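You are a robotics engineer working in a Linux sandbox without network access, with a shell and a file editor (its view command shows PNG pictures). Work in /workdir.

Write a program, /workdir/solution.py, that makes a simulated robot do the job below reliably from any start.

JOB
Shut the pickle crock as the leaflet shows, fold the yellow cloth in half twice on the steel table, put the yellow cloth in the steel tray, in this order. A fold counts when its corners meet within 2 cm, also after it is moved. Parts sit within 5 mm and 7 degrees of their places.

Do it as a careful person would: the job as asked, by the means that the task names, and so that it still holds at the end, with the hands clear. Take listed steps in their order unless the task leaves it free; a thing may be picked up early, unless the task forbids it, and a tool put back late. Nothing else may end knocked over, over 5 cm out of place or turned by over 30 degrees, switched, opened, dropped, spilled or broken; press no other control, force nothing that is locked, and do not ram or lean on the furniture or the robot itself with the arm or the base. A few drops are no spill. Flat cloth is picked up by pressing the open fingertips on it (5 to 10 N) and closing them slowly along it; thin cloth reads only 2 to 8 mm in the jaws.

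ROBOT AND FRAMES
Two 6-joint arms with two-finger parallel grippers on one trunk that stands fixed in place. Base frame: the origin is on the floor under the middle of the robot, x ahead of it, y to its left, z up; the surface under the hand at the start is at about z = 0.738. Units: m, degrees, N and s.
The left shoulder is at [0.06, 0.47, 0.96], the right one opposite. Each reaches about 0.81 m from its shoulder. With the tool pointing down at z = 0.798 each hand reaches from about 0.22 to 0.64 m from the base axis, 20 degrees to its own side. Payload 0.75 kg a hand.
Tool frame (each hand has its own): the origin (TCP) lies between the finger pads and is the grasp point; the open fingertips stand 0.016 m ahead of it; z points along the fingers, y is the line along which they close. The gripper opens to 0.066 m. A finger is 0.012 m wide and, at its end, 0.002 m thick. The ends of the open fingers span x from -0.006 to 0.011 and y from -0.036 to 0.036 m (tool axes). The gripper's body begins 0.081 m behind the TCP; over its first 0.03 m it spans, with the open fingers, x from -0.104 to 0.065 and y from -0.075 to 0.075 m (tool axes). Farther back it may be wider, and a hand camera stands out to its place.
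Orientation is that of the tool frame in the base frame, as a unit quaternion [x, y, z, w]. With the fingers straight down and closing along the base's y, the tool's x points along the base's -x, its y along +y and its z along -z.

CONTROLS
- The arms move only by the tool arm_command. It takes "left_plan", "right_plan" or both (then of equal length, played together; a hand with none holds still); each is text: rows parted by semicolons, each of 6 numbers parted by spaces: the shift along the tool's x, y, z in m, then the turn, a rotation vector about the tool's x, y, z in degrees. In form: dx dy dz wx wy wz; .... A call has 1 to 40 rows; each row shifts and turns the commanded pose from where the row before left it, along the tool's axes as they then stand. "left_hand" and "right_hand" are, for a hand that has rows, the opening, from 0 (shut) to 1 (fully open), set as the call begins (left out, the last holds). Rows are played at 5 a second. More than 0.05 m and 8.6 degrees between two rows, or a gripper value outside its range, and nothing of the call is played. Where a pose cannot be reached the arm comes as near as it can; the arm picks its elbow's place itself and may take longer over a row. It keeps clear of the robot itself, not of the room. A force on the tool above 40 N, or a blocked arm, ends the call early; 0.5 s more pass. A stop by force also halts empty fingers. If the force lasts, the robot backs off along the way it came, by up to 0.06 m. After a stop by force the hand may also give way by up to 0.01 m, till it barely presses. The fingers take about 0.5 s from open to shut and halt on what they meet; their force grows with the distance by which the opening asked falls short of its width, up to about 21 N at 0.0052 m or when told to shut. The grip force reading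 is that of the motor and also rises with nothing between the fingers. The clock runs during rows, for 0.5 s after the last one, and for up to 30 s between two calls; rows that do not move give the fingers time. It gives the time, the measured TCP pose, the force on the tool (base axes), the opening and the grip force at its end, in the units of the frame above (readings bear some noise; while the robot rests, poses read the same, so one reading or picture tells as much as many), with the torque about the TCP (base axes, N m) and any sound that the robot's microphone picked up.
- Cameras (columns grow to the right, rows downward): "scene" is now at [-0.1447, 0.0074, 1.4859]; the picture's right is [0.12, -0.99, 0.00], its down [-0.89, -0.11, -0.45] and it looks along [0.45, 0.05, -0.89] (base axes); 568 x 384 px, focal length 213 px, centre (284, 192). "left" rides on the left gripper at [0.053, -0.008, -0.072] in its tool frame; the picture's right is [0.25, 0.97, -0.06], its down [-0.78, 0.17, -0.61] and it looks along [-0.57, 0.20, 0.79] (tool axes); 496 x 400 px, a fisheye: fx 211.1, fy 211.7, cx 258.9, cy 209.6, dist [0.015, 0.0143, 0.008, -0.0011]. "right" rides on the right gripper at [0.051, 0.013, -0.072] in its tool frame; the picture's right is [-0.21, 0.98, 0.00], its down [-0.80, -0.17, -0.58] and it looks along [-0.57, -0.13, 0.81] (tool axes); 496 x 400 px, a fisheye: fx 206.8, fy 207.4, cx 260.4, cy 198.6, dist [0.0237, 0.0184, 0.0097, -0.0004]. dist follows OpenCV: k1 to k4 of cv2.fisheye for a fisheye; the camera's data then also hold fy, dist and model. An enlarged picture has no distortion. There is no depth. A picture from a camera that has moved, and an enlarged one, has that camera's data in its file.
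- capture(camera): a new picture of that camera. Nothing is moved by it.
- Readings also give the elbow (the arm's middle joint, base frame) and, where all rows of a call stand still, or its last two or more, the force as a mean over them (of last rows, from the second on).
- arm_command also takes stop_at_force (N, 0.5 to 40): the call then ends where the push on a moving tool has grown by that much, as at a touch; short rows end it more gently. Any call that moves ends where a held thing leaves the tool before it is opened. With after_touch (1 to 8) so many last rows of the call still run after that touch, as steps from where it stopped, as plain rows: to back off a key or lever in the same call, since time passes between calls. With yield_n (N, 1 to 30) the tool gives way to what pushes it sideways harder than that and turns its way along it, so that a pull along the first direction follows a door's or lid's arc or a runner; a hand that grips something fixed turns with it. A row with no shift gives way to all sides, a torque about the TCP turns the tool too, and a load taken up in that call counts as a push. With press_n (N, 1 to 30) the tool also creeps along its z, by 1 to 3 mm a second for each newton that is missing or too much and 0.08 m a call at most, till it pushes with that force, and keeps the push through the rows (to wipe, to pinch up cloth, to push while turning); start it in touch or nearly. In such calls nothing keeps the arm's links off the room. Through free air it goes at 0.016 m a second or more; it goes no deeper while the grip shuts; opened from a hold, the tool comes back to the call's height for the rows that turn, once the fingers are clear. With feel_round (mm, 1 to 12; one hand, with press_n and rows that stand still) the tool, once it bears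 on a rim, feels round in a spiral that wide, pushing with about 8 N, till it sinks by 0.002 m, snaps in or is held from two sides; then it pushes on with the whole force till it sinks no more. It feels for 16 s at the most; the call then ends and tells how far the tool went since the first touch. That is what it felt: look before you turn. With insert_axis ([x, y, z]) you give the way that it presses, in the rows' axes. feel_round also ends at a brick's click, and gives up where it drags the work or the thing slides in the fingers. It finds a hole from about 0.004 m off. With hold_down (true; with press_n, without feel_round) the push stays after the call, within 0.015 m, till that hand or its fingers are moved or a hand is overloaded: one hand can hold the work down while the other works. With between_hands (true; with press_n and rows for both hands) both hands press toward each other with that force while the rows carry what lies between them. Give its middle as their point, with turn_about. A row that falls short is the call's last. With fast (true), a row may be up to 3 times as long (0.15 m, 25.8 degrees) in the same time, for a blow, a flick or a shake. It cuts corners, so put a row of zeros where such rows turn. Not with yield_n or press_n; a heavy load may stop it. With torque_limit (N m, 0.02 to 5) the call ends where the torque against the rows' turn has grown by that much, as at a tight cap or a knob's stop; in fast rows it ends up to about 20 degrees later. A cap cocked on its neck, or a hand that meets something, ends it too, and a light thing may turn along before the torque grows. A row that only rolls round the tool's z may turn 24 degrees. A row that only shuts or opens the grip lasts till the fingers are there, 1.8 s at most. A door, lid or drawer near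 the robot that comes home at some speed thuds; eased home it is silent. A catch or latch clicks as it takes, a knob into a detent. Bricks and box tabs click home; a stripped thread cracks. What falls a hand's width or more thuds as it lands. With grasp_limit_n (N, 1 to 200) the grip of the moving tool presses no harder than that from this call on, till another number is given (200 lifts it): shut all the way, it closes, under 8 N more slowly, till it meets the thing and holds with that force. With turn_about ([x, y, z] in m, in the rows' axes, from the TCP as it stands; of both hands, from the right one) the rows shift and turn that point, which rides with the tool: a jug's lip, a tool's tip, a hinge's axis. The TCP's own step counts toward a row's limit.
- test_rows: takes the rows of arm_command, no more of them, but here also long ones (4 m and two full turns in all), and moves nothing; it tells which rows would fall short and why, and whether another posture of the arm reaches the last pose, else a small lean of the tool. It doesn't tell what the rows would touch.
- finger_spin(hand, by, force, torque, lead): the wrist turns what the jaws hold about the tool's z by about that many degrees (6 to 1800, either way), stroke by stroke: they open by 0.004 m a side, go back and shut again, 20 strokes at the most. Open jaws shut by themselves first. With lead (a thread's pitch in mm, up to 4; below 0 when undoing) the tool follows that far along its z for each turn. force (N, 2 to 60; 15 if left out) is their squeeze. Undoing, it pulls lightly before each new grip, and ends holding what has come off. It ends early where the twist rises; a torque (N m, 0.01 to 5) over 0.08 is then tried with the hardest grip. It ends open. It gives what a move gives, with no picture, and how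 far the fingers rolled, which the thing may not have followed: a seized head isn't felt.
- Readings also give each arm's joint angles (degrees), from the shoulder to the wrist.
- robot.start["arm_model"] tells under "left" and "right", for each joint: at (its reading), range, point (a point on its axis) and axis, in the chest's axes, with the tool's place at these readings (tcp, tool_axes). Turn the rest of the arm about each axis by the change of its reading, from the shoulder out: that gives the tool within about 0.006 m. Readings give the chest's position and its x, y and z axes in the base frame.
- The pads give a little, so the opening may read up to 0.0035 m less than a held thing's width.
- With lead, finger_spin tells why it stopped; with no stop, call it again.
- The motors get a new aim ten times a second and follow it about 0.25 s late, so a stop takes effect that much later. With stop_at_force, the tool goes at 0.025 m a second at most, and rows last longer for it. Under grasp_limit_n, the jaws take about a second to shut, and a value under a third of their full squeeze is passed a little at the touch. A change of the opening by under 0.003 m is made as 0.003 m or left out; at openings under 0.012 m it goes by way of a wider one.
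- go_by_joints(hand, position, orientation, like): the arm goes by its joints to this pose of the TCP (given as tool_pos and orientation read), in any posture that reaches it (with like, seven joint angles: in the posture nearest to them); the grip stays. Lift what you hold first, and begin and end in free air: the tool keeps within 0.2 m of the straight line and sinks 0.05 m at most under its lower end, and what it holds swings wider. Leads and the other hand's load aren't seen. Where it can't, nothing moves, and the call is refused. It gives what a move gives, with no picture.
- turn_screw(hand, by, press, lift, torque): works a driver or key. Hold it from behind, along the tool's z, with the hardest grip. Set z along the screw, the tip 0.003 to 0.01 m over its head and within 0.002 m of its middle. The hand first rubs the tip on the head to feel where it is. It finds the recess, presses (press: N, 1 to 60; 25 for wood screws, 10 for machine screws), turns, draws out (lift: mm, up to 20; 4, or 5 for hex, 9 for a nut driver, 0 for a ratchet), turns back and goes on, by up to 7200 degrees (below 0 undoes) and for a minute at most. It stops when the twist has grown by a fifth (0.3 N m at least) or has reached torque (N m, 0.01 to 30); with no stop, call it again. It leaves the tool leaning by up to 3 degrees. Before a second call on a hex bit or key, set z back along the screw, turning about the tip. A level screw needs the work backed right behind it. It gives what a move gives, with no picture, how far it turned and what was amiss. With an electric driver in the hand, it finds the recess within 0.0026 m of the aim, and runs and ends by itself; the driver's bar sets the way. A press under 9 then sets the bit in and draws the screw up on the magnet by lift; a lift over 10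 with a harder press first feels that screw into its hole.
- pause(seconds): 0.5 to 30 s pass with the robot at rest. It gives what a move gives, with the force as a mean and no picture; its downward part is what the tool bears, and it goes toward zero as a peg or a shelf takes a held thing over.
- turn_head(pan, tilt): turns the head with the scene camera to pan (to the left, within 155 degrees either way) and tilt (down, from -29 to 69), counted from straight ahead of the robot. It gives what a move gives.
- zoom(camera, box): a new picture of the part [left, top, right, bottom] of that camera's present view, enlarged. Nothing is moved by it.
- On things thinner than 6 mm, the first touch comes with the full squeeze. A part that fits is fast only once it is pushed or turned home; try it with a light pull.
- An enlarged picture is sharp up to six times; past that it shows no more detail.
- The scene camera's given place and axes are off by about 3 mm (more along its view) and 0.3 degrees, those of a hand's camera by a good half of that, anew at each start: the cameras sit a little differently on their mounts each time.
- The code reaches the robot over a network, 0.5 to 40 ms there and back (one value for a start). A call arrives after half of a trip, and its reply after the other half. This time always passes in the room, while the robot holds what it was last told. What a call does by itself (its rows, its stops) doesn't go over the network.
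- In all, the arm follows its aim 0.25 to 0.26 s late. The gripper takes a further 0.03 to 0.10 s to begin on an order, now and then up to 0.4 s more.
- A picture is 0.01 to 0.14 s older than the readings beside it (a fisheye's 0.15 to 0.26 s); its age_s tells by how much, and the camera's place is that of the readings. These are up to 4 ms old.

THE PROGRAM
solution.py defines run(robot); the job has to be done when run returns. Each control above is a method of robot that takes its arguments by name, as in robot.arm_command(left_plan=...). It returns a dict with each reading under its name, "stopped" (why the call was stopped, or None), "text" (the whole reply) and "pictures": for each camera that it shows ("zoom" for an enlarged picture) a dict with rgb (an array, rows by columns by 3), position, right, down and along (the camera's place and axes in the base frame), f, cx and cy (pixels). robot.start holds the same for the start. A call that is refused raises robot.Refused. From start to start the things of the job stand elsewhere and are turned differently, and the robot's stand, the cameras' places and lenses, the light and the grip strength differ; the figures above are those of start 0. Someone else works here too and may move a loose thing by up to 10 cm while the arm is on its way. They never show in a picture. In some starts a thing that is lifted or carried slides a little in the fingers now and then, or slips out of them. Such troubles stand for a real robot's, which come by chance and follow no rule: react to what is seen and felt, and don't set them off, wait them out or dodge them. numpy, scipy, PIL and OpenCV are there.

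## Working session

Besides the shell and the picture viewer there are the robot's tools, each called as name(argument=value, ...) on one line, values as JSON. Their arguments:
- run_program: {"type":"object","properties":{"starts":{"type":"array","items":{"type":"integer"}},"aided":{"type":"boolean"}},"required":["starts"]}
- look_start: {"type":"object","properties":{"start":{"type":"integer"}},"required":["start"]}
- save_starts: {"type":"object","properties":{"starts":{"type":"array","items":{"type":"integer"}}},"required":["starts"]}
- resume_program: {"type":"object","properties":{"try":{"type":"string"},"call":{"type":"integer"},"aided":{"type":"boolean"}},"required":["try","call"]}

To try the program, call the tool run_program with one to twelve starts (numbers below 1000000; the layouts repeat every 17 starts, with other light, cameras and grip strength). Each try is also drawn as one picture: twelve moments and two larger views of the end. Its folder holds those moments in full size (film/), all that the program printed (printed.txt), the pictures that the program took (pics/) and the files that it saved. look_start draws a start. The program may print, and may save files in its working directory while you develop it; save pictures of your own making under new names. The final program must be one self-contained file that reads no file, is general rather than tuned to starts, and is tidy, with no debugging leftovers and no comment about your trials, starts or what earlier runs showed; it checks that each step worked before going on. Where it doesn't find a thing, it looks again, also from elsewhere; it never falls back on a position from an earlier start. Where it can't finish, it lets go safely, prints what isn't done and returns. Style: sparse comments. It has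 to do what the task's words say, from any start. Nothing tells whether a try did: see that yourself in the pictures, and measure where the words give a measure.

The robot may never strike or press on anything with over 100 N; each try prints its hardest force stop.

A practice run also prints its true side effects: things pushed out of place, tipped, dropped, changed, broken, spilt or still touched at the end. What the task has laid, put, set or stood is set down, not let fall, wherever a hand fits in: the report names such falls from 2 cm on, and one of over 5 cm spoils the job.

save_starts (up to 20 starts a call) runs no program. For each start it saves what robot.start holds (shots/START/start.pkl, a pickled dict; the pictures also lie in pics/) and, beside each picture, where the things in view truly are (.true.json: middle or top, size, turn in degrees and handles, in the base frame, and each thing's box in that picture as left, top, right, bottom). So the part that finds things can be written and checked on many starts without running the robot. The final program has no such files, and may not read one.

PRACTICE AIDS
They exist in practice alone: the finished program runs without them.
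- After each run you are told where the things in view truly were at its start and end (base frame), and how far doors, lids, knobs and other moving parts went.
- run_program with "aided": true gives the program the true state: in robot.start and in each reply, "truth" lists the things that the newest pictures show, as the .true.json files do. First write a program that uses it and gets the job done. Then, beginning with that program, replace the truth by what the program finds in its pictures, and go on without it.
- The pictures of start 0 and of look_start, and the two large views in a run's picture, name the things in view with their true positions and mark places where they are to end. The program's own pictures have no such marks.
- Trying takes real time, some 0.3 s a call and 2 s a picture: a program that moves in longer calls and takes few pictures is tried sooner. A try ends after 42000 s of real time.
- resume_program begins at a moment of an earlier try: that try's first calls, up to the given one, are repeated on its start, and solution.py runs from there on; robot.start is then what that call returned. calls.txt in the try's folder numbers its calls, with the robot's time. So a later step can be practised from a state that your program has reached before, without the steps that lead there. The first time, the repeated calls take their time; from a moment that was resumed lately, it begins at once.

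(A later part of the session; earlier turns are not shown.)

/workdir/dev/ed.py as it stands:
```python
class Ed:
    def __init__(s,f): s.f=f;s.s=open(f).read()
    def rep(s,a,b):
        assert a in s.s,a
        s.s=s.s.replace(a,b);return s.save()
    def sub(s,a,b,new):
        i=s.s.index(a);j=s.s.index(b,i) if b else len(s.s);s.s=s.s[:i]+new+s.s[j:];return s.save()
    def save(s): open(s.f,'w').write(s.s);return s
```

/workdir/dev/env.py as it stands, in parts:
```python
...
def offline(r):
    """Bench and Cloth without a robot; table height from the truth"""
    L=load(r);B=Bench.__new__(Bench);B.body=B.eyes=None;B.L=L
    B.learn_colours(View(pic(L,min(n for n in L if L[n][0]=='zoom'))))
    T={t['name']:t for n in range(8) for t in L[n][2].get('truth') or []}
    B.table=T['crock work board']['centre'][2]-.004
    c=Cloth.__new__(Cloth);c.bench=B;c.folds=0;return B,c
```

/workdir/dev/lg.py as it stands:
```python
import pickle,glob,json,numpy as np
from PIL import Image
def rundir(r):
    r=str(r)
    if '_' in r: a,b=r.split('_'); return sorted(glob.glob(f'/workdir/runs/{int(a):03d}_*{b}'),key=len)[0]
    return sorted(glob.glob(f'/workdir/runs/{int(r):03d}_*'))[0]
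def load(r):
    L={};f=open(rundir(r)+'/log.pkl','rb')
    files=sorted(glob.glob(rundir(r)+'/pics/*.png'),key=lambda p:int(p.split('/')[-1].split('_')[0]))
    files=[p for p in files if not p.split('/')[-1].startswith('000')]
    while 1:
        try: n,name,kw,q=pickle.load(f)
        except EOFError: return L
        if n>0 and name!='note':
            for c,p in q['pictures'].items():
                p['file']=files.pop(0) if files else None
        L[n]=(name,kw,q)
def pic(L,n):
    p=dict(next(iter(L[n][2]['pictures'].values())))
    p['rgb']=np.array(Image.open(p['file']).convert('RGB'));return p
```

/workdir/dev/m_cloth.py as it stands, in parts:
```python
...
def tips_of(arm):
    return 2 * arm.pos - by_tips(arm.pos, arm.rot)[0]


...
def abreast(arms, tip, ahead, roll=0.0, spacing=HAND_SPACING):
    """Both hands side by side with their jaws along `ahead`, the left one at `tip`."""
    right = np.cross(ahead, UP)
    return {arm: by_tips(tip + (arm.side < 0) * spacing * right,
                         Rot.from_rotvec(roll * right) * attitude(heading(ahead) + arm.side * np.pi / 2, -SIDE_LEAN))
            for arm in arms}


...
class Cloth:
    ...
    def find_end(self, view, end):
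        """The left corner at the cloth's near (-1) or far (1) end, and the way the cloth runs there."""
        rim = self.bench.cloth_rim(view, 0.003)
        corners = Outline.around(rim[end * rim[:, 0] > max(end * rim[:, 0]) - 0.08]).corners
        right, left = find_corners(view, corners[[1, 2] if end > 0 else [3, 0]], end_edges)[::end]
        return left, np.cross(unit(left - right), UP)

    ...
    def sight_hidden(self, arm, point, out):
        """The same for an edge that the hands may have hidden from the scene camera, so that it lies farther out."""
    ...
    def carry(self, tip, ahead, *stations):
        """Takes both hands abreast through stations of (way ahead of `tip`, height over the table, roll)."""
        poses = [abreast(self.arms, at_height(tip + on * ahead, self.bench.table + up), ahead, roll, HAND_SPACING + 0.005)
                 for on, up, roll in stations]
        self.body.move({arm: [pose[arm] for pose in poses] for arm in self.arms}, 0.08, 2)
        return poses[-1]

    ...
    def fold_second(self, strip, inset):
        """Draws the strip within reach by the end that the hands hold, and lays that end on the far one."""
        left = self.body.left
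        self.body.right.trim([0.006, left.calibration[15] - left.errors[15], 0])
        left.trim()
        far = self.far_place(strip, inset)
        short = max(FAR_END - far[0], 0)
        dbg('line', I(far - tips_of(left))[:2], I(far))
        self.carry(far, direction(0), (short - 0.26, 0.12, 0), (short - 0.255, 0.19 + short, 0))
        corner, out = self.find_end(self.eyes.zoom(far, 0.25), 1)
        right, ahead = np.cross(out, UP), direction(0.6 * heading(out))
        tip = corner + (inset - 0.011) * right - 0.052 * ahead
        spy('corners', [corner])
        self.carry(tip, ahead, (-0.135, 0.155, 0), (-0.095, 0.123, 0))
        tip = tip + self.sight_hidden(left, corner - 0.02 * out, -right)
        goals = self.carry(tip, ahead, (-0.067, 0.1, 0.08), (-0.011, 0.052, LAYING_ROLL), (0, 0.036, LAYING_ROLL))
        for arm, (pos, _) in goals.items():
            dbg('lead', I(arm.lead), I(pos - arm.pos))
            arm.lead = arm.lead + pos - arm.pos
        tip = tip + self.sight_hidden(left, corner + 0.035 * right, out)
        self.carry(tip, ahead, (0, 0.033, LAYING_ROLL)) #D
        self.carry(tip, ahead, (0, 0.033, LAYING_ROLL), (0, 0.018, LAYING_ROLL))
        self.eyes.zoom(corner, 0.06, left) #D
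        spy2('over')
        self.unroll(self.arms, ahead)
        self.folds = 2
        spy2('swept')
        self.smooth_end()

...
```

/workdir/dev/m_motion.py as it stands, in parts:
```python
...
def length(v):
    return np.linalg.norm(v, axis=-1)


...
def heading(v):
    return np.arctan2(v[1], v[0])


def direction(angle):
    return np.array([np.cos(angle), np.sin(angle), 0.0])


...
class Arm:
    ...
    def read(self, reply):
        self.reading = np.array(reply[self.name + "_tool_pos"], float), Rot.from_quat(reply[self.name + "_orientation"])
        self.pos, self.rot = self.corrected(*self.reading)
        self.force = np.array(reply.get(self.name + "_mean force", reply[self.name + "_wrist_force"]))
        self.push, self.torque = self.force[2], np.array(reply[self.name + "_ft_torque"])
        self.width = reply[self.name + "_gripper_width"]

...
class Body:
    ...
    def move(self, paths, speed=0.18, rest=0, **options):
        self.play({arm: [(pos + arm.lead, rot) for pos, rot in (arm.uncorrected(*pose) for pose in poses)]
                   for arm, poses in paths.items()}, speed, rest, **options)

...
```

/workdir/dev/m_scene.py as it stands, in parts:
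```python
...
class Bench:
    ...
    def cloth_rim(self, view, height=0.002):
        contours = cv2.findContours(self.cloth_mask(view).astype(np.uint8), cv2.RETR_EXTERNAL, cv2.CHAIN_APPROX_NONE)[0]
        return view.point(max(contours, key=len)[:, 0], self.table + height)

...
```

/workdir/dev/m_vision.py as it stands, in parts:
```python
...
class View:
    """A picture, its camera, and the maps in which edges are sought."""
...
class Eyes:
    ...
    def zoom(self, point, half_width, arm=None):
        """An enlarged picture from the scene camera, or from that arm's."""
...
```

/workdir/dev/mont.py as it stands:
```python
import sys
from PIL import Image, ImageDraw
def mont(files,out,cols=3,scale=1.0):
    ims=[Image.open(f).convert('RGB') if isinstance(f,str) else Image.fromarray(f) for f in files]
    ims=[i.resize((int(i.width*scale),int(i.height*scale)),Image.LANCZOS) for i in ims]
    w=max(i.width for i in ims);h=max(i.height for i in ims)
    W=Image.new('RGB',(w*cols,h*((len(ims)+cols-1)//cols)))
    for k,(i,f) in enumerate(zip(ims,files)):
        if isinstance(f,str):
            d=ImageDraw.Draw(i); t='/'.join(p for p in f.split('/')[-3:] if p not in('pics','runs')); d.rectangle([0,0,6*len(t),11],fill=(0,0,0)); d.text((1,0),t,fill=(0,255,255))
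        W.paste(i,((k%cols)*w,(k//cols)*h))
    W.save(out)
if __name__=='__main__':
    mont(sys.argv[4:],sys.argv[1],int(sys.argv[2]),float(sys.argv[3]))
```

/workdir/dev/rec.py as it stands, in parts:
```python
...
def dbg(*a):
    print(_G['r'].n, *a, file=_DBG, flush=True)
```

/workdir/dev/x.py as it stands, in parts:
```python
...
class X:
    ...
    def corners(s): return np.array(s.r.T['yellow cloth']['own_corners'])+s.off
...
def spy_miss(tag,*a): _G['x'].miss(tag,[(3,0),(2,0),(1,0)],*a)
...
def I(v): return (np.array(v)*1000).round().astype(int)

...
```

```bash
cd /workdir/dev && d=$(ls -d ../runs/123*); cat $d/dbg.txt; python mont.py ../v/a.png 4 .6 $(ls $d/pics/*zoom.png | tail -8)
```

```text
3 [311  40 782]
5 draw [612  72  32] [ 1 -6 31] [-317  -31   62] [-318  -18   75]
7 draw [600  84  11] [ 1 -5 10] [-317  -46   81] [-318  -33   94]
9 draw [578  91   2] [ 1 -5  1] [-307  -57   96] [-308  -44  109]
11 draw [551  95   2] [ 1 -5  1] [-292  -65  111] [-293  -52  124]
13 draw [536  97   2] [ 1 -5  1] [-280  -67  128] [-281  -54  140]
15 draw [524  98   2] [ 1 -5  1] [-268  -66  144] [-269  -53  157]
17 draw [509 100   2] [ 1 -5  1] [-253  -68  160] [-254  -55  173]
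19 draw [491 102   2] [ 2 -5  1] [-234  -71  178] [-235  -58  191]
```

View /workdir/v/a.png

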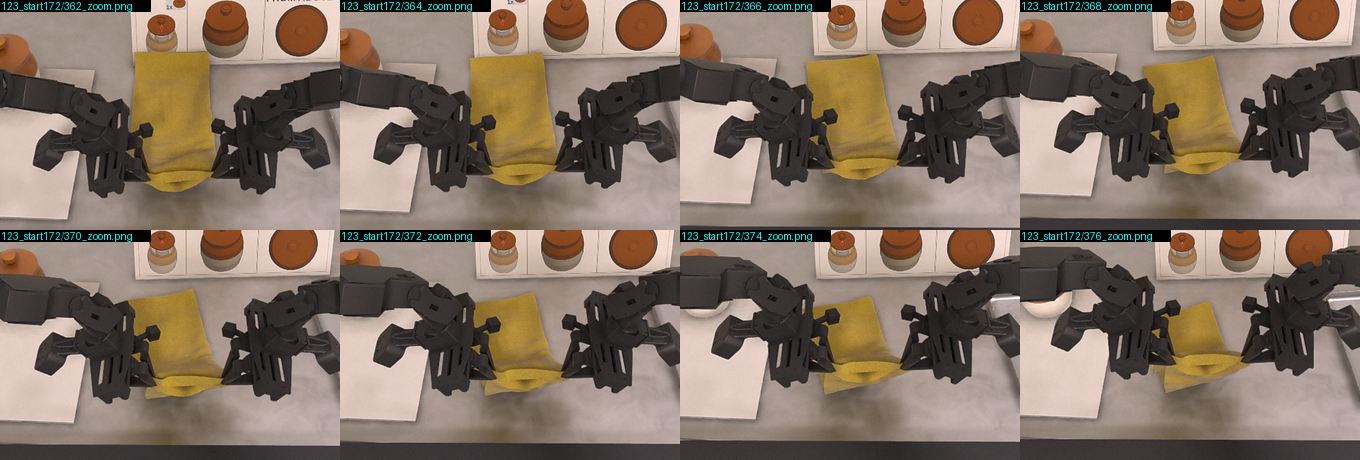

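```bash
cd /workdir/dev && cat > t50.py <<'E'
def main(x):
    c=x.c;c.folds=1;l,r=x.b.arms;far=np.array([.52,.026,x.z]);t=tips_of(l)
    def see():
        v=c.eyes.zoom(far,.25);k,o=c.find_end(v,1);dbg(I(x.corners()[0]),round(np.degrees(heading(o))),I(tips_of(l)),I(tips_of(r)))
    c.carry(far,direction(0),(-.255,.03,0));see()
    c.carry(far,direction(0),(-.26,.075,0));see()
    c.carry(far,direction(0),(-.26,.12,0));see()
    c.carry(far,direction(0),(-.255,.19,0));see()
E
./mk t50.py
```

```text
(no output)
```

resume_program(try="120_start172", call=313, aided=true)

```text
start 172: the program ran to its end; ended at 499 s after 11 calls; force stops 0; side effects: drying cloth is still touched; picture: runs/124_start172/film.png
truly, at the start (base frame, m): wooden disc middle [0.351, 0.365, 0.764], turned -114.0 degrees; stone ring middle [0.422, 0.167, 0.752], turned -15.0 degrees; stone ring middle [0.685, 0.167, 0.744], turned 126.0 degrees; crock lid middle [0.323, 0.223, 0.764], turned -92.0 degrees; yellow cloth middle [0.417, -0.063, 0.739], its own corners [[0.287, 0.134, 0.737], [0.271, -0.264, 0.74], [0.393, -0.135, 0.738], [0.582, 0.124, 0.737]], 87% lying open; steel table top [0.57, -0.075, 0.736], turned -92.0 degrees; cloth tray top [0.421, -0.4, 0.74], turned -85.0 degrees; crock work board middle [0.429, 0.266, 0.74], turned -92.0 degrees; pickle crock middle [0.533, 0.303, 0.793], turned -92.0 degrees
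truly, at the end (base frame, m): yellow cloth middle [0.353, -0.001, 0.805], its own corners [[0.488, 0.109, 0.738], [0.256, 0.047, 0.93], [0.257, 0.034, 0.917], [0.491, 0.104, 0.737]], 34% lying open; steel table top [0.57, -0.075, 0.736], turned -92.0 degrees; cloth tray top [0.421, -0.4, 0.74], turned -85.0 degrees; crock work board middle [0.429, 0.266, 0.74], turned -92.0 degrees; steel tray middle [0.421, -0.4, 0.747], turned -85.0 degrees; pickle crock middle [0.533, 0.303, 0.793], turned -92.0 degrees; pickle crock leaflet middle [0.705, -0.128, 0.869], turned -88.0 degrees
```

```bash
cd /workdir/dev && cat ../runs/124*/dbg.txt; cat > t50.py <<'E'
def main(x):
    c=x.c;c.folds=1;l,r=x.b.arms;far=np.array([.52,.026,x.z]);t=tips_of(l)
    def go(on,up,dx,dz):
        P=abreast(c.arms,far+[on,0,up],direction(0),0,.105);x.b.move({l:[(P[l][0]+[dx,0,-dz],P[l][1])],r:[P[r]]},.08,2)
        v=c.eyes.zoom(far,.25);k,o=c.find_end(v,1);dbg(I(x.corners()[0]),round(np.degrees(heading(o))),I(tips_of(l)),I(tips_of(r)))
    go(-.235,.09,0,0);go(-.26,.12,.008,.012);go(-.258,.155,.005,.015);go(-.255,.19,0,.015);go(-.255,.19,0,0)
E
./mk t50.py
```

```text
5 [603  83 752] 5 [267  25 768] [266 -77 761]
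7 [581  91 737] 8 [260  26 806] [260 -77 807]
9 [548  99 737] 10 [257  26 849] [256 -80 848]
11 [486 106 737] 23 [258  26 919] [258 -79 917]
```

resume_program(try="120_start172", call=313, aided=true)

```text
start 172: the program ran to its end; ended at 500 s after 13 calls; force stops 0; side effects: drying cloth is still touched; picture: runs/125_start172/film.png
truly, at the start (base frame, m): wooden disc middle [0.351, 0.365, 0.764], turned -114.0 degrees; stone ring middle [0.422, 0.167, 0.752], turned -15.0 degrees; stone ring middle [0.685, 0.167, 0.744], turned 126.0 degrees; crock lid middle [0.323, 0.223, 0.764], turned -92.0 degrees; yellow cloth middle [0.417, -0.063, 0.739], its own corners [[0.287, 0.134, 0.737], [0.271, -0.264, 0.74], [0.393, -0.135, 0.738], [0.582, 0.124, 0.737]], 87% lying open; steel table top [0.57, -0.075, 0.736], turned -92.0 degrees; cloth tray top [0.421, -0.4, 0.74], turned -85.0 degrees; crock work board middle [0.429, 0.266, 0.74], turned -92.0 degrees; pickle crock middle [0.533, 0.303, 0.793], turned -92.0 degrees
truly, at the end (base frame, m): yellow cloth middle [0.355, -0.006, 0.804], its own corners [[0.495, 0.099, 0.738], [0.259, 0.047, 0.927], [0.26, 0.034, 0.914], [0.497, 0.094, 0.737]], 34% lying open; steel table top [0.57, -0.075, 0.736], turned -92.0 degrees; cloth tray top [0.421, -0.4, 0.74], turned -85.0 degrees; crock work board middle [0.429, 0.266, 0.74], turned -92.0 degrees; steel tray middle [0.421, -0.4, 0.747], turned -85.0 degrees; pickle crock middle [0.533, 0.303, 0.793], turned -92.0 degrees; pickle crock leaflet middle [0.705, -0.128, 0.869], turned -88.0 degrees
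```

```bash
cd /workdir/dev && cat ../runs/125*/dbg.txt
```

```text
5 [597  86 742] 8 [285  26 821] [286 -77 821]
7 [555  91 737] 10 [268  25 840] [261 -76 852]
9 [525  95 737] 12 [263  26 869] [256 -78 883]
11 [493  96 737] 18 [261  25 904] [257 -79 916]
13 [493  96 737] 20 [260  26 916] [258 -79 917]
```

```bash
cd /workdir/dev; sed -i 's/direction(0.6 \* heading(out))/direction(FOLLOW * heading(out))/' m_cloth.py; cat > t50.py <<'E'
FOLLOW=.6
def main(x):
    c=x.c;c.folds=1
    class S: corners=np.zeros((4,3))+.05
    c.fold_second(S,.024);spy_miss('FOLD2')
E
./mk t50.py
```

```text
(no output)
```

resume_program(try="120_start172", call=313, aided=true)

```text
start 172: the program ran to its end; ended at 566 s after 56 calls; force stops 0; side effects: none; picture: runs/126_start172/film.png
truly, at the start (base frame, m): wooden disc middle [0.351, 0.365, 0.764], turned -114.0 degrees; stone ring middle [0.422, 0.167, 0.752], turned -15.0 degrees; stone ring middle [0.685, 0.167, 0.744], turned 126.0 degrees; crock lid middle [0.323, 0.223, 0.764], turned -92.0 degrees; yellow cloth middle [0.417, -0.063, 0.739], its own corners [[0.287, 0.134, 0.737], [0.271, -0.264, 0.74], [0.393, -0.135, 0.738], [0.582, 0.124, 0.737]], 87% lying open; steel table top [0.57, -0.075, 0.736], turned -92.0 degrees; cloth tray top [0.421, -0.4, 0.74], turned -85.0 degrees; crock work board middle [0.429, 0.266, 0.74], turned -92.0 degrees; pickle crock middle [0.533, 0.303, 0.793], turned -92.0 degrees
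truly, at the end (base frame, m): crock lid middle [0.533, 0.303, 0.856], turned -66.0 degrees; yellow cloth middle [0.423, 0.025, 0.742], its own corners [[0.51, 0.105, 0.738], [0.505, 0.114, 0.75], [0.494, 0.102, 0.751], [0.51, 0.1, 0.737]], 27% lying open; steel table top [0.57, -0.075, 0.736], turned -92.0 degrees; cloth tray top [0.421, -0.4, 0.74], turned -85.0 degrees; crock work board middle [0.429, 0.266, 0.74], turned -92.0 degrees; pickle crock middle [0.533, 0.303, 0.793], turned -92.0 degrees; pickle crock leaflet middle [0.705, -0.128, 0.869], turned -88.0 degrees; steel tray middle [0.421, -0.4, 0.747], turned -85.0 degrees
```

```bash
cd /workdir/dev && cat ../runs/126*/dbg.txt; sed -i 's/FOLLOW=.6/FOLLOW=.9/' t50.py; ./mk t50.py
```

```text
3 line [209 -14] [520  26 735]
6 corners [  2 -29]
8 seen None
9 seen [-12  35]
10 lead [0 0 0] [6 1 0]
10 lead [0 0 0] [ 7 -1  2]
11 seen [14  5]
15 over 12 T [-57 -12  19] [ 1 -5  1] [-60  -7  15] [-63   6  26]
23 swept 12 T [-27  -4  56] [ 0 -5  1] [-38  -3  22] [-12  11  18]
41 iron [ 0 -5] [-23  -4] [-7  8] [ 2 16 18  1] 0.27 max 23 29 2
56 FOLD2 [ 0 -5] [-16  -3] [-5  9] [ 2 14 15  1] 0.27 max 16 21
```

resume_program(try="120_start172", call=313, aided=true)

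```text
start 172: the program ran to its end; ended at 570 s after 57 calls; force stops 0; side effects: none; picture: runs/127_start172/film.png
truly, at the start (base frame, m): wooden disc middle [0.351, 0.365, 0.764], turned -114.0 degrees; stone ring middle [0.422, 0.167, 0.752], turned -15.0 degrees; stone ring middle [0.685, 0.167, 0.744], turned 126.0 degrees; crock lid middle [0.323, 0.223, 0.764], turned -92.0 degrees; yellow cloth middle [0.417, -0.063, 0.739], its own corners [[0.287, 0.134, 0.737], [0.271, -0.264, 0.74], [0.393, -0.135, 0.738], [0.582, 0.124, 0.737]], 87% lying open; steel table top [0.57, -0.075, 0.736], turned -92.0 degrees; cloth tray top [0.421, -0.4, 0.74], turned -85.0 degrees; crock work board middle [0.429, 0.266, 0.74], turned -92.0 degrees; pickle crock middle [0.533, 0.303, 0.793], turned -92.0 degrees
truly, at the end (base frame, m): crock lid middle [0.533, 0.303, 0.856], turned -66.0 degrees; yellow cloth middle [0.43, 0.029, 0.742], its own corners [[0.501, 0.123, 0.738], [0.499, 0.129, 0.748], [0.487, 0.116, 0.751], [0.502, 0.119, 0.737]], 27% lying open; steel table top [0.57, -0.075, 0.736], turned -92.0 degrees; cloth tray top [0.421, -0.4, 0.74], turned -85.0 degrees; crock work board middle [0.429, 0.266, 0.74], turned -92.0 degrees; pickle crock middle [0.533, 0.303, 0.793], turned -92.0 degrees; pickle crock leaflet middle [0.705, -0.128, 0.869], turned -88.0 degrees; steel tray middle [0.421, -0.4, 0.747], turned -85.0 degrees
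```

```bash
cd /workdir/dev && cat ../runs/127*/dbg.txt; sed -i 's/direction(FOLLOW \* heading(out))/direction(0.6 * heading(out))/' m_cloth.py; python - <<'E'
from mont import mont
import glob
F=[]
for r in(126,127):
    f=sorted(glob.glob(f'/workdir/runs/{r}*/pics/*zoom.png'));f=[p for p in f if int(p[-12:-9])>358];print([p[-12:-9] for p in f]);F+=[f[0],f[-7],f[-5],f[-1]]
mont(F,'/workdir/v/a.png',4,.55)
E
```

```text
3 line [209 -14] [520  26 735]
6 corners [  1 -30]
8 seen None
9 seen [-13  38]
10 lead [0 0 0] [ 6  0 -1]
10 lead [0 0 0] [ 5 -2  1]
11 seen [14  5]
15 over 17 T [-55 -16  18] [ 0 -5  1] [-57 -12  14] [-61   2  26]
23 swept 18 T [-24 -10  55] [ 0 -5  1] [-39 -10  24] [-10   6  20]
41 iron [ 2 -5] [-17 -10] [-4  5] [ 2 15 18  1] 0.26 max 20 26 2
57 FOLD2 [ 1 -4] [-14  -7] [-2  6] [ 2 12 15  1] 0.27 max 18 21
['363', '364', '366', '367', '369', '372', '373', '381', '383', '384', '402', '403']
['363', '364', '366', '367', '369', '372', '373', '381', '383', '384', '402', '403']
```

View /workdir/v/a.png

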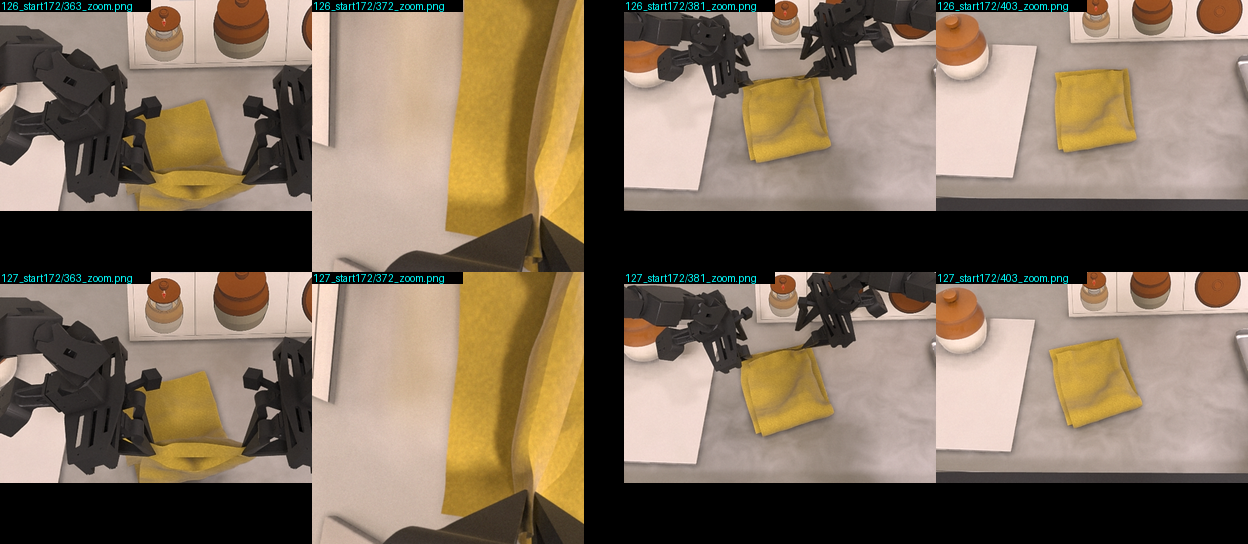

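```bash
cd /workdir/dev; python - <<'E'
from ed import Ed
e=Ed('m_cloth.py')
e.rep("""        tip = tip + self.sight_hidden(left, corner - 0.02 * out, -right)
""","""        miss = self.sight_hidden(left, corner - 0.02 * out, -right)
        if length(miss) > 0.015:
            miss = miss + self.sight_hidden(left, corner + miss + 0.03 * right, out)
        corner, tip = corner + miss, tip + miss
""").rep("corner + 0.035 * right, out)","corner + 0.03 * right, out)")
E
./mk t50.py
```

```text
(no output)
```

resume_program(try="120_start172", call=313, aided=true)

```text
start 172: the program ran to its end; ended at 574 s after 60 calls; force stops 0; side effects: none; picture: runs/128_start172/film.png
truly, at the start (base frame, m): wooden disc middle [0.351, 0.365, 0.764], turned -114.0 degrees; stone ring middle [0.422, 0.167, 0.752], turned -15.0 degrees; stone ring middle [0.685, 0.167, 0.744], turned 126.0 degrees; crock lid middle [0.323, 0.223, 0.764], turned -92.0 degrees; yellow cloth middle [0.417, -0.063, 0.739], its own corners [[0.287, 0.134, 0.737], [0.271, -0.264, 0.74], [0.393, -0.135, 0.738], [0.582, 0.124, 0.737]], 87% lying open; steel table top [0.57, -0.075, 0.736], turned -92.0 degrees; cloth tray top [0.421, -0.4, 0.74], turned -85.0 degrees; crock work board middle [0.429, 0.266, 0.74], turned -92.0 degrees; pickle crock middle [0.533, 0.303, 0.793], turned -92.0 degrees
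truly, at the end (base frame, m): crock lid middle [0.533, 0.303, 0.856], turned -66.0 degrees; yellow cloth middle [0.432, 0.031, 0.743], its own corners [[0.515, 0.111, 0.738], [0.515, 0.123, 0.748], [0.5, 0.112, 0.749], [0.516, 0.106, 0.737]], 27% lying open; steel table top [0.57, -0.075, 0.736], turned -92.0 degrees; cloth tray top [0.421, -0.4, 0.74], turned -85.0 degrees; crock work board middle [0.429, 0.266, 0.74], turned -92.0 degrees; pickle crock middle [0.533, 0.303, 0.793], turned -92.0 degrees; pickle crock leaflet middle [0.705, -0.128, 0.869], turned -88.0 degrees; steel tray middle [0.421, -0.4, 0.747], turned -85.0 degrees
```

```bash
cd /workdir/dev && cat ../runs/128*/dbg.txt; cat > a120.py <<'E'
# tries with regathering: jam widths, last pinch, corners in the hand, result
import sys,glob,re
for r in sys.argv[1:]:
  for d in sorted(glob.glob(f'/workdir/runs/{r}_start*')):
    t=re.sub(r' +',' ',open(d+'/dbg.txt').read());j=re.findall(r'jam (\S+)',t)
    if j: print(d[14:],*j,'|',*re.findall(r'lifted sp \d+ (.*)',t),'|',re.findall(r'FOLD2 (\[.*?\] \[.*?\] \[.*?\])',t),re.findall(r'TRAY.*max \d+ (\d+)',t))
E
python a120.py 106 112 117 118 119 120
```

```text
3 line [209 -14] [520  26 735]
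6 corners [  2 -29]
8 seen None
9 seen [-12  35]
10 seen [11  4]
11 lead [0 0 0] [6 1 0]
11 lead [0 0 0] [ 6 -1  2]
12 seen [10  4]
16 over 11 T [-52  -9  19] [ 1 -5  1] [-54  -6  15] [-58   7  27]
24 swept 12 T [-21  -3  57] [ 1 -5  1] [-34  -2  23] [-7 13 18]
41 iron [ 0 -5] [-21   0] [-2 12] [ 2 14 18  1] 0.27 max 22 27 2
60 FOLD2 [ 1 -5] [-15   1] [ 0 12] [ 2 12 13  1] 0.27 max 19 21
106_start21 11.7 | [0 3 1] [1 9 2] [4.4 4.4] | ['[ 2 -1] [ 11 -11] [37 -2]'] ['36']
106_start22 12.2 6.5 6.1 6.8 | [ 0 3 -1] [ 0 11 1] [4.6 4.6] | ['[ 2 -9] [-6 -7] [-1 -3]'] ['15']
106_start26 10.2 6.8 | [-2 3 -2] [-3 13 -2] [4.3 3.4] | ['[ 1 -4] [ 6 -5] [8 3]'] ['11']
112_start114 6.6 10.3 | [0 7 5] [ 0 15 0] [3.3 4.4] | ['[ 2 -6] [ 2 -9] [10 2]'] ['15']
112_start124 6.5 7.1 8.7 9.9 10.4 10.9 11.1 | [-40 1 6] [-2 9 15] [1.9 4.4] [ 1 17 12] [-7 23 20] [11.1 3.7] | ['[1 0] [-17 -4] [-5 -1]'] ['22']
117_start119 11.2 11.8 | [-2 13 3] [-3 14 0] [3.2 4.6] | ['[ 2 -2] [-8 2] [-1 3]'] ['14']
117_start126 9.9 11.2 | [1 9 0] [1 6 5] [ 3.7 11.9] | ['[ 3 -5] [-1 -2] [4 1]'] ['11']
117_start130 9.9 | [-2 8 -4] [-2 13 -2] [4.8 4.4] | ['[ 2 -3] [ 3 -4] [6 0]'] ['8']
117_start132 6.0 6.0 6.6 | [-3 10 -3] [-12 16 -1] [5. 2.3] | ['[-2 -3] [19 5] [24 11]'] ['31']
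118_start141 8.1 11.7 11.0 11.0 10.6 | [-40 -11 -40] [-11 13 3] [2.1 4.8] [-46 9 -28] [-4 18 18] [10.6 3.4] [-4 3 8] [-5 18 11] [3.4 3.6] | ['[ 2 -5] [ 19 -11] [25 -4]'] ['27']
120_start169 10.8 | [ 0 5 -4] [-1 13 -2] [4.4 4. ] | ['[ 2 -4] [ 0 -13] [ 7 -8]'] ['15']
120_start173 9.4 8.6 6.5 | [ 0 11 -1] [-1 12 5] [4.4 4.4] | ['[ 2 -4] [-2 2] [ 0 -1]'] ['12']
```

```bash
cd /workdir/dev; python - <<'E'
from mont import mont
import numpy as np,cv2,glob,json
from PIL import Image
def crop(f,box,k): return np.array(Image.open(f).convert('RGB').crop(box).resize((int((box[2]-box[0])*k),int((box[3]-box[1])*k)),Image.BICUBIC))
ims=[crop('/workdir/runs/122_start196/pics/364_zoom.png',(170,130,400,260),2.2),crop('/workdir/runs/122_start196/pics/366_zoom.png',(200,160,480,360),1.5),crop('/workdir/runs/122_start196/pics/370_zoom.png',(0,0,496,496),.6)]
mont(ims,'/workdir/v/a.png',3)
E
sed -n '/^2[5-9][0-9] /p;/^3[0-4][0-9] /p' ../runs/122_start196/calls.txt | awk '{print $1":"substr($4,1,1)}' | tr '\n' ' ' | sed 's/[0-9]*:a /./g'
```

```text
.251:z 252:z ..................................................................319:z .321:z .323:z .325:z .........335:z 336:z .............
```

View /workdir/v/a.png

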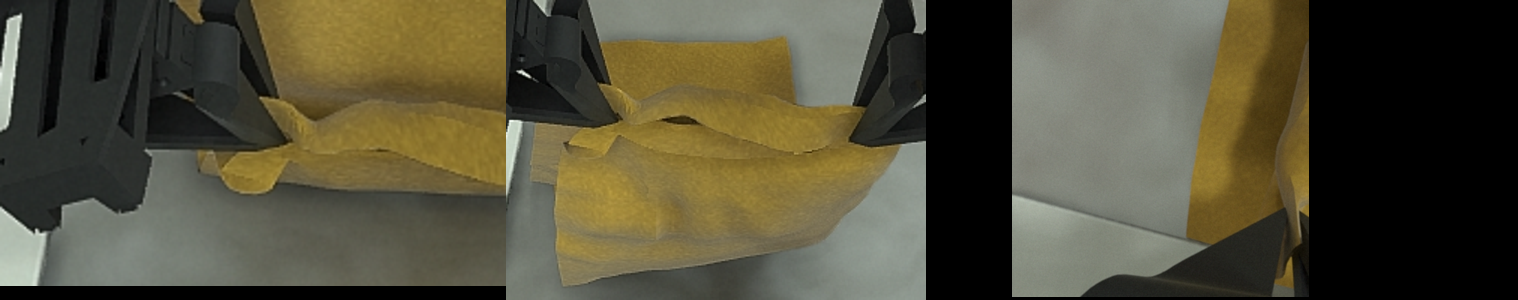

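```bash
cd /workdir/dev && sed -n '/def learn_colours/,/def warmth/p;/def cloth_rim/,/^    def [a-bd-z]/p' m_scene.py | head -50; cat > a121.py <<'E'
# the lift check: how far the cloth's outline reaches behind the fingertips (at their height), against the truth
import os;os.environ['MODS']='m_motion m_vision m_scene m_shapes m_crock m_cloth'
exec(open('env.py').read());import re
vec=lambda s:[np.array(v.split(),float) for v in re.findall(r'\[(.*?)\]',s)]
def meas(B,v,T):
    rim=B.cloth_rim(v,T[2]-B.table)-T;f=lambda a,b:rim[(-rim[:,1]>a)&(-rim[:,1]<b),0].min()*1000
    return np.array([rim[:,0].min()*1000,f(-.005,.005),f(.01,.02),f(.04,.05),f(.085,.095)])
A=[]
for r in('089','095','096','106','112','117','118','119','120'):
  for d in sorted(glob.glob(f'/workdir/runs/{r}_start*')):
    ev=re.findall(r'(\d+) lifted sp \d+ (.*)',open(d+'/dbg.txt').read())
    if not ev: continue
    B,c=offline(d[14:]);L=B.L
    for n,s in ev:
        n=int(n);k=vec(s);q=L[n-1][2]
        if L[n+1][0]!='zoom': continue
        class a: pos=np.array(q['left_tool_pos']);rot=Rot.from_quat(q['left_orientation'])
        C=[t for t in L[n][2]['truth'] if t['name']=='yellow cloth'][0]['own_corners'];T=np.array(C[1])-k[1]/1000
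        A.append((d[14:],meas(B,View(pic(L,n+1)),T),k))
G=np.array([m for _,m,k in A if k[0][0]>-20]);print(len(G));print(np.percentile(G,[0,2,10,50],axis=0))
for d,m,k in A:
    if k[0][0]<=-14 or m[2]<-14: print(d,m,*k)
E
python a121.py
```

```text
    def learn_colours(self, wide):
        pixels = wide.pixel(grid(WORK_AREA, 0, 0.25, 0.5, 0.01))
        self.bare_warm, self.bare_yellow = (np.percentile(sample(image, pixels), 33) for image in (wide.warm, wide.yellow))

    def coloured(self, view):
        return ndi.maximum_filter((view.warm > self.bare_warm + 0.3).astype(np.float32), 5)

    def find_board(self, wide):
        """The work board's size in the picture gives the table's height."""
        centre, yaw = find_rectangle(wide, WORK_AREA + BOARD[2] * UP, (0.45, 0.7), BOARD, True, self.coloured(wide))
        x, share = fit_edges([self.eyes.zoom(centre - [0.015, 0, 0], 0.29)],
                             lambda x, view: [(*polygon_edge(box_corners(x[:3], x[3], BOARD)), "light")],
                             [*centre, yaw], [0.02, 0.02, 0.01, 0.1])
        self.board, self.board_yaw, self.table = x[:3], x[3], x[2] - BOARD[2]
        self.near_edge = max(x[0] + (x[1] - y) * np.tan(x[3]) for y in (-0.06, 0.1)) - BOARD[0] / 2 - 0.037
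        if share < 0.4 or abs(self.table - WORK_AREA[2]) > 0.025:
            raise Setback("the work board is not in sight")

    def warmth(self, view):
    def cloth_rim(self, view, height=0.002):
        contours = cv2.findContours(self.cloth_mask(view).astype(np.uint8), cv2.RETR_EXTERNAL, cv2.CHAIN_APPROX_NONE)[0]
        return view.point(max(contours, key=len)[:, 0], self.table + height)

    def cloth_edge(self, view):
        points = ndi.gaussian_filter1d(self.cloth_rim(view), 1.5, axis=0, mode="wrap")
        tangents = unit(np.roll(points, -3, 0) - np.roll(points, 3, 0))
        hit, _, good = find_edges(view, points, tangents, "yellow", 3)
        return view.point(hit, points[0, 2])[good][::10], tangents[good][::10], "yellow"

    def calibrate(self, edges):
        """Finds each arm's errors from how its camera sees edges that the scene camera has placed."""
        arms, views = self.body.arms, []
        for pos, yaw, lean in CALIBRATION_POSES:
            self.body.move({arm: [(np.multiply(pos, [1, arm.side, 1]), attitude(yaw * arm.side, lean))] for arm in arms},
                           speed=0.22, rest=2, opening=FULL_OPENING)
            for arm in arms:
                view = self.eyes.capture(arm.name)
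                view.arm, view.tool, view.basis = arm, arm.reading[0], arm.error_basis(*arm.reading)
                views.append(view)

        # The unknowns: fourteen for each arm, three for the scene camera's shift, one for its turn.
        mixing = {arm: np.zeros((17, 32)) for arm in arms}
        for k, arm in enumerate(arms):
            self.eyes.find_mount(arm, views[k::2])
            mixing[arm][:14, 14 * k:14 * k + 14] = arm.likely_errors()
            mixing[arm][14:, 28:] = 0.007 * np.c_[np.eye(3), np.cross(UP, arm.shoulder - WORK_AREA)]
            mixing[arm][0, 31] = 0.007

        def model(x, view):
            view.correct(view.tool, view.basis @ mixing[view.arm] @ x)
103
[[-30.6 -29.2 -27.  -29.  -25.2]
 [-27.6 -25.7 -26.4 -27.5 -24.5]
 [-24.1 -17.7 -19.7 -20.2 -18.6]
 [-13.6  -7.1  -9.7 -11.2  -6.9]]
089_start12 [-18.9 -10.4 -14.3 -18.9 -12.6] [0. 8. 7.] [-7. 18.  1.] [4.3 4.1]
089_start13 [-29.2 -29.2 -27.  -17.9  -3.2] [-14.   5.   4.] [-17.  18.  12.] [8.2 3.7]
089_start14 [-27.6 -18.3 -25.3 -27.6  -7.6] [-7. 19. -3.] [-14.  21.   6.] [4.7 6.5]
095_start19 [-18.5 -12.5 -15.5 -17.8  -5. ] [-3.  6.  1.] [-10.  17.   5.] [2.4 4.6]
095_start2 [-22.7 -22.7 -21.9 -16.6  -8.2] [-11.   4.   1.] [-19.  19.   1.] [2.2 2.6]
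095_start36 [-24.5 -15.1 -15.9 -16.8 -24.5] [-4. 16. -1.] [-11.  18.   4.] [4.2 4.6]
096_start26 [-26.5 -25.8 -26.5 -11.3 -10.6] [-7.  5.  7.] [-8.  7. 15.] [3.1 3.4]
106_start33 [-14.2  33.3 -14.2  -7.7  -6.1] [-1. 11. -3.] [-5. 16.  2.] [3. 4.]
112_start112 [-24.2 -21.9 -20.3 -24.2 -21.1] [-3. 10.  0.] [-13.  14.   4.] [3.1 4.3]
112_start113 [-26.3 -26.3 -24.8 -13.1  -8.4] [ 1. 10. -1.] [-6. 15.  5.] [2.4 4. ]
112_start122 [-20.2 -20.2 -16.2 -15.4 -12.9] [-1. 10.  3.] [-10.  14.   5.] [3.2 4.1]
112_start123 [-17.9 -17.9 -15.6 -12.4  -9.2] [ 1. 13.  7.] [ 1.  5. 18.] [3.2 4. ]
112_start124 [-50.4 -50.4 -49.  -40.1 -37.1] [-40.   1.   6.] [-2.  9. 15.] [1.9 4.4]
112_start124 [-25.2 -15.9 -19.8 -25.2 -24.5] [ 1. 17. 12.] [-7. 23. 20.] [11.1  3.7]
117_start121 [-23.7  -3.4 -15.9 -19.  -23.7] [-6. -1.  7.] [-8. 12. -1.] [3.1 2.9]
117_start126 [-30.6   4.1 -16.6 -29.  -25.2] [1. 9. 0.] [1. 6. 5.] [ 3.7 11.9]
117_start128 [-17.7  -7.  -17.7 -14.7  -5.6] [-12.  11.  -6.] [-10.  19.   4.] [4.3 6. ]
118_start135 [-21.9 -14.6 -15.4 -21.9 -18.6] [-3. 13. -4.] [-12.  14.   2.] [3.1 5.7]
118_start139 [-26.5 -13.7 -26.5 -23.3 -25. ] [ 1. 11.  3.] [-7. 17.  6.] [3.4 4.4]
118_start141 [-60.2 -60.2 -56.5 -32.   -7.3] [-40. -11. -40.] [-11.  13.   3.] [2.1 4.8]
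118_start141 [-52.1 -50.6 -38.7 -41.8 -21.2] [-46.   9. -28.] [-4. 18. 18.] [10.6  3.4]
118_start141 [-19.8 -12.  -15.1 -19.  -16. ] [-4.  3.  8.] [-5. 18. 11.] [3.4 3.6]
118_start144 [-22.8  32.7 -14.9 -20.4 -18.9] [-3.  9. -3.] [-10.  16.   7.] [3.2 3.8]
118_start145 [-25.6 -25.6 -18.7 -14.2  -4.1] [-1.  7. 13.] [-6. 18.  8.] [3.3 3.9]
119_start138 [-22.7 -16.6 -21.9 -22.7 -22. ] [-4.  8. -1.] [-13.  15.   4.] [2.3 2.4]
119_start159 [-23.2 -16.1 -19.3 -18.5 -22.4] [ 0. 11.  0.] [-4. 16.  5.] [ 2.9 10.9]
120_start168 [-14.  -13.3 -14.   -7.3   3.4] [-13.   2.  -4.] [-7. 17.  2.] [2.4 4.4]
120_start170 [-15.7 -13.5 -15.   -5.1  -0.5] [-3. 12. -3.] [-7. 16.  1.] [4.3 2.8]
120_start172 [-27.6 -10.2 -20.1 -27.6 -16.2] [-2.  2. -3.] [-3. 15.  9.] [3.2 4. ]
120_start174 [-20.8 -16.  -20.8 -11.2  -7.2] [-3. 12. -1.] [-9. 17.  8.] [3.2 4.4]
```

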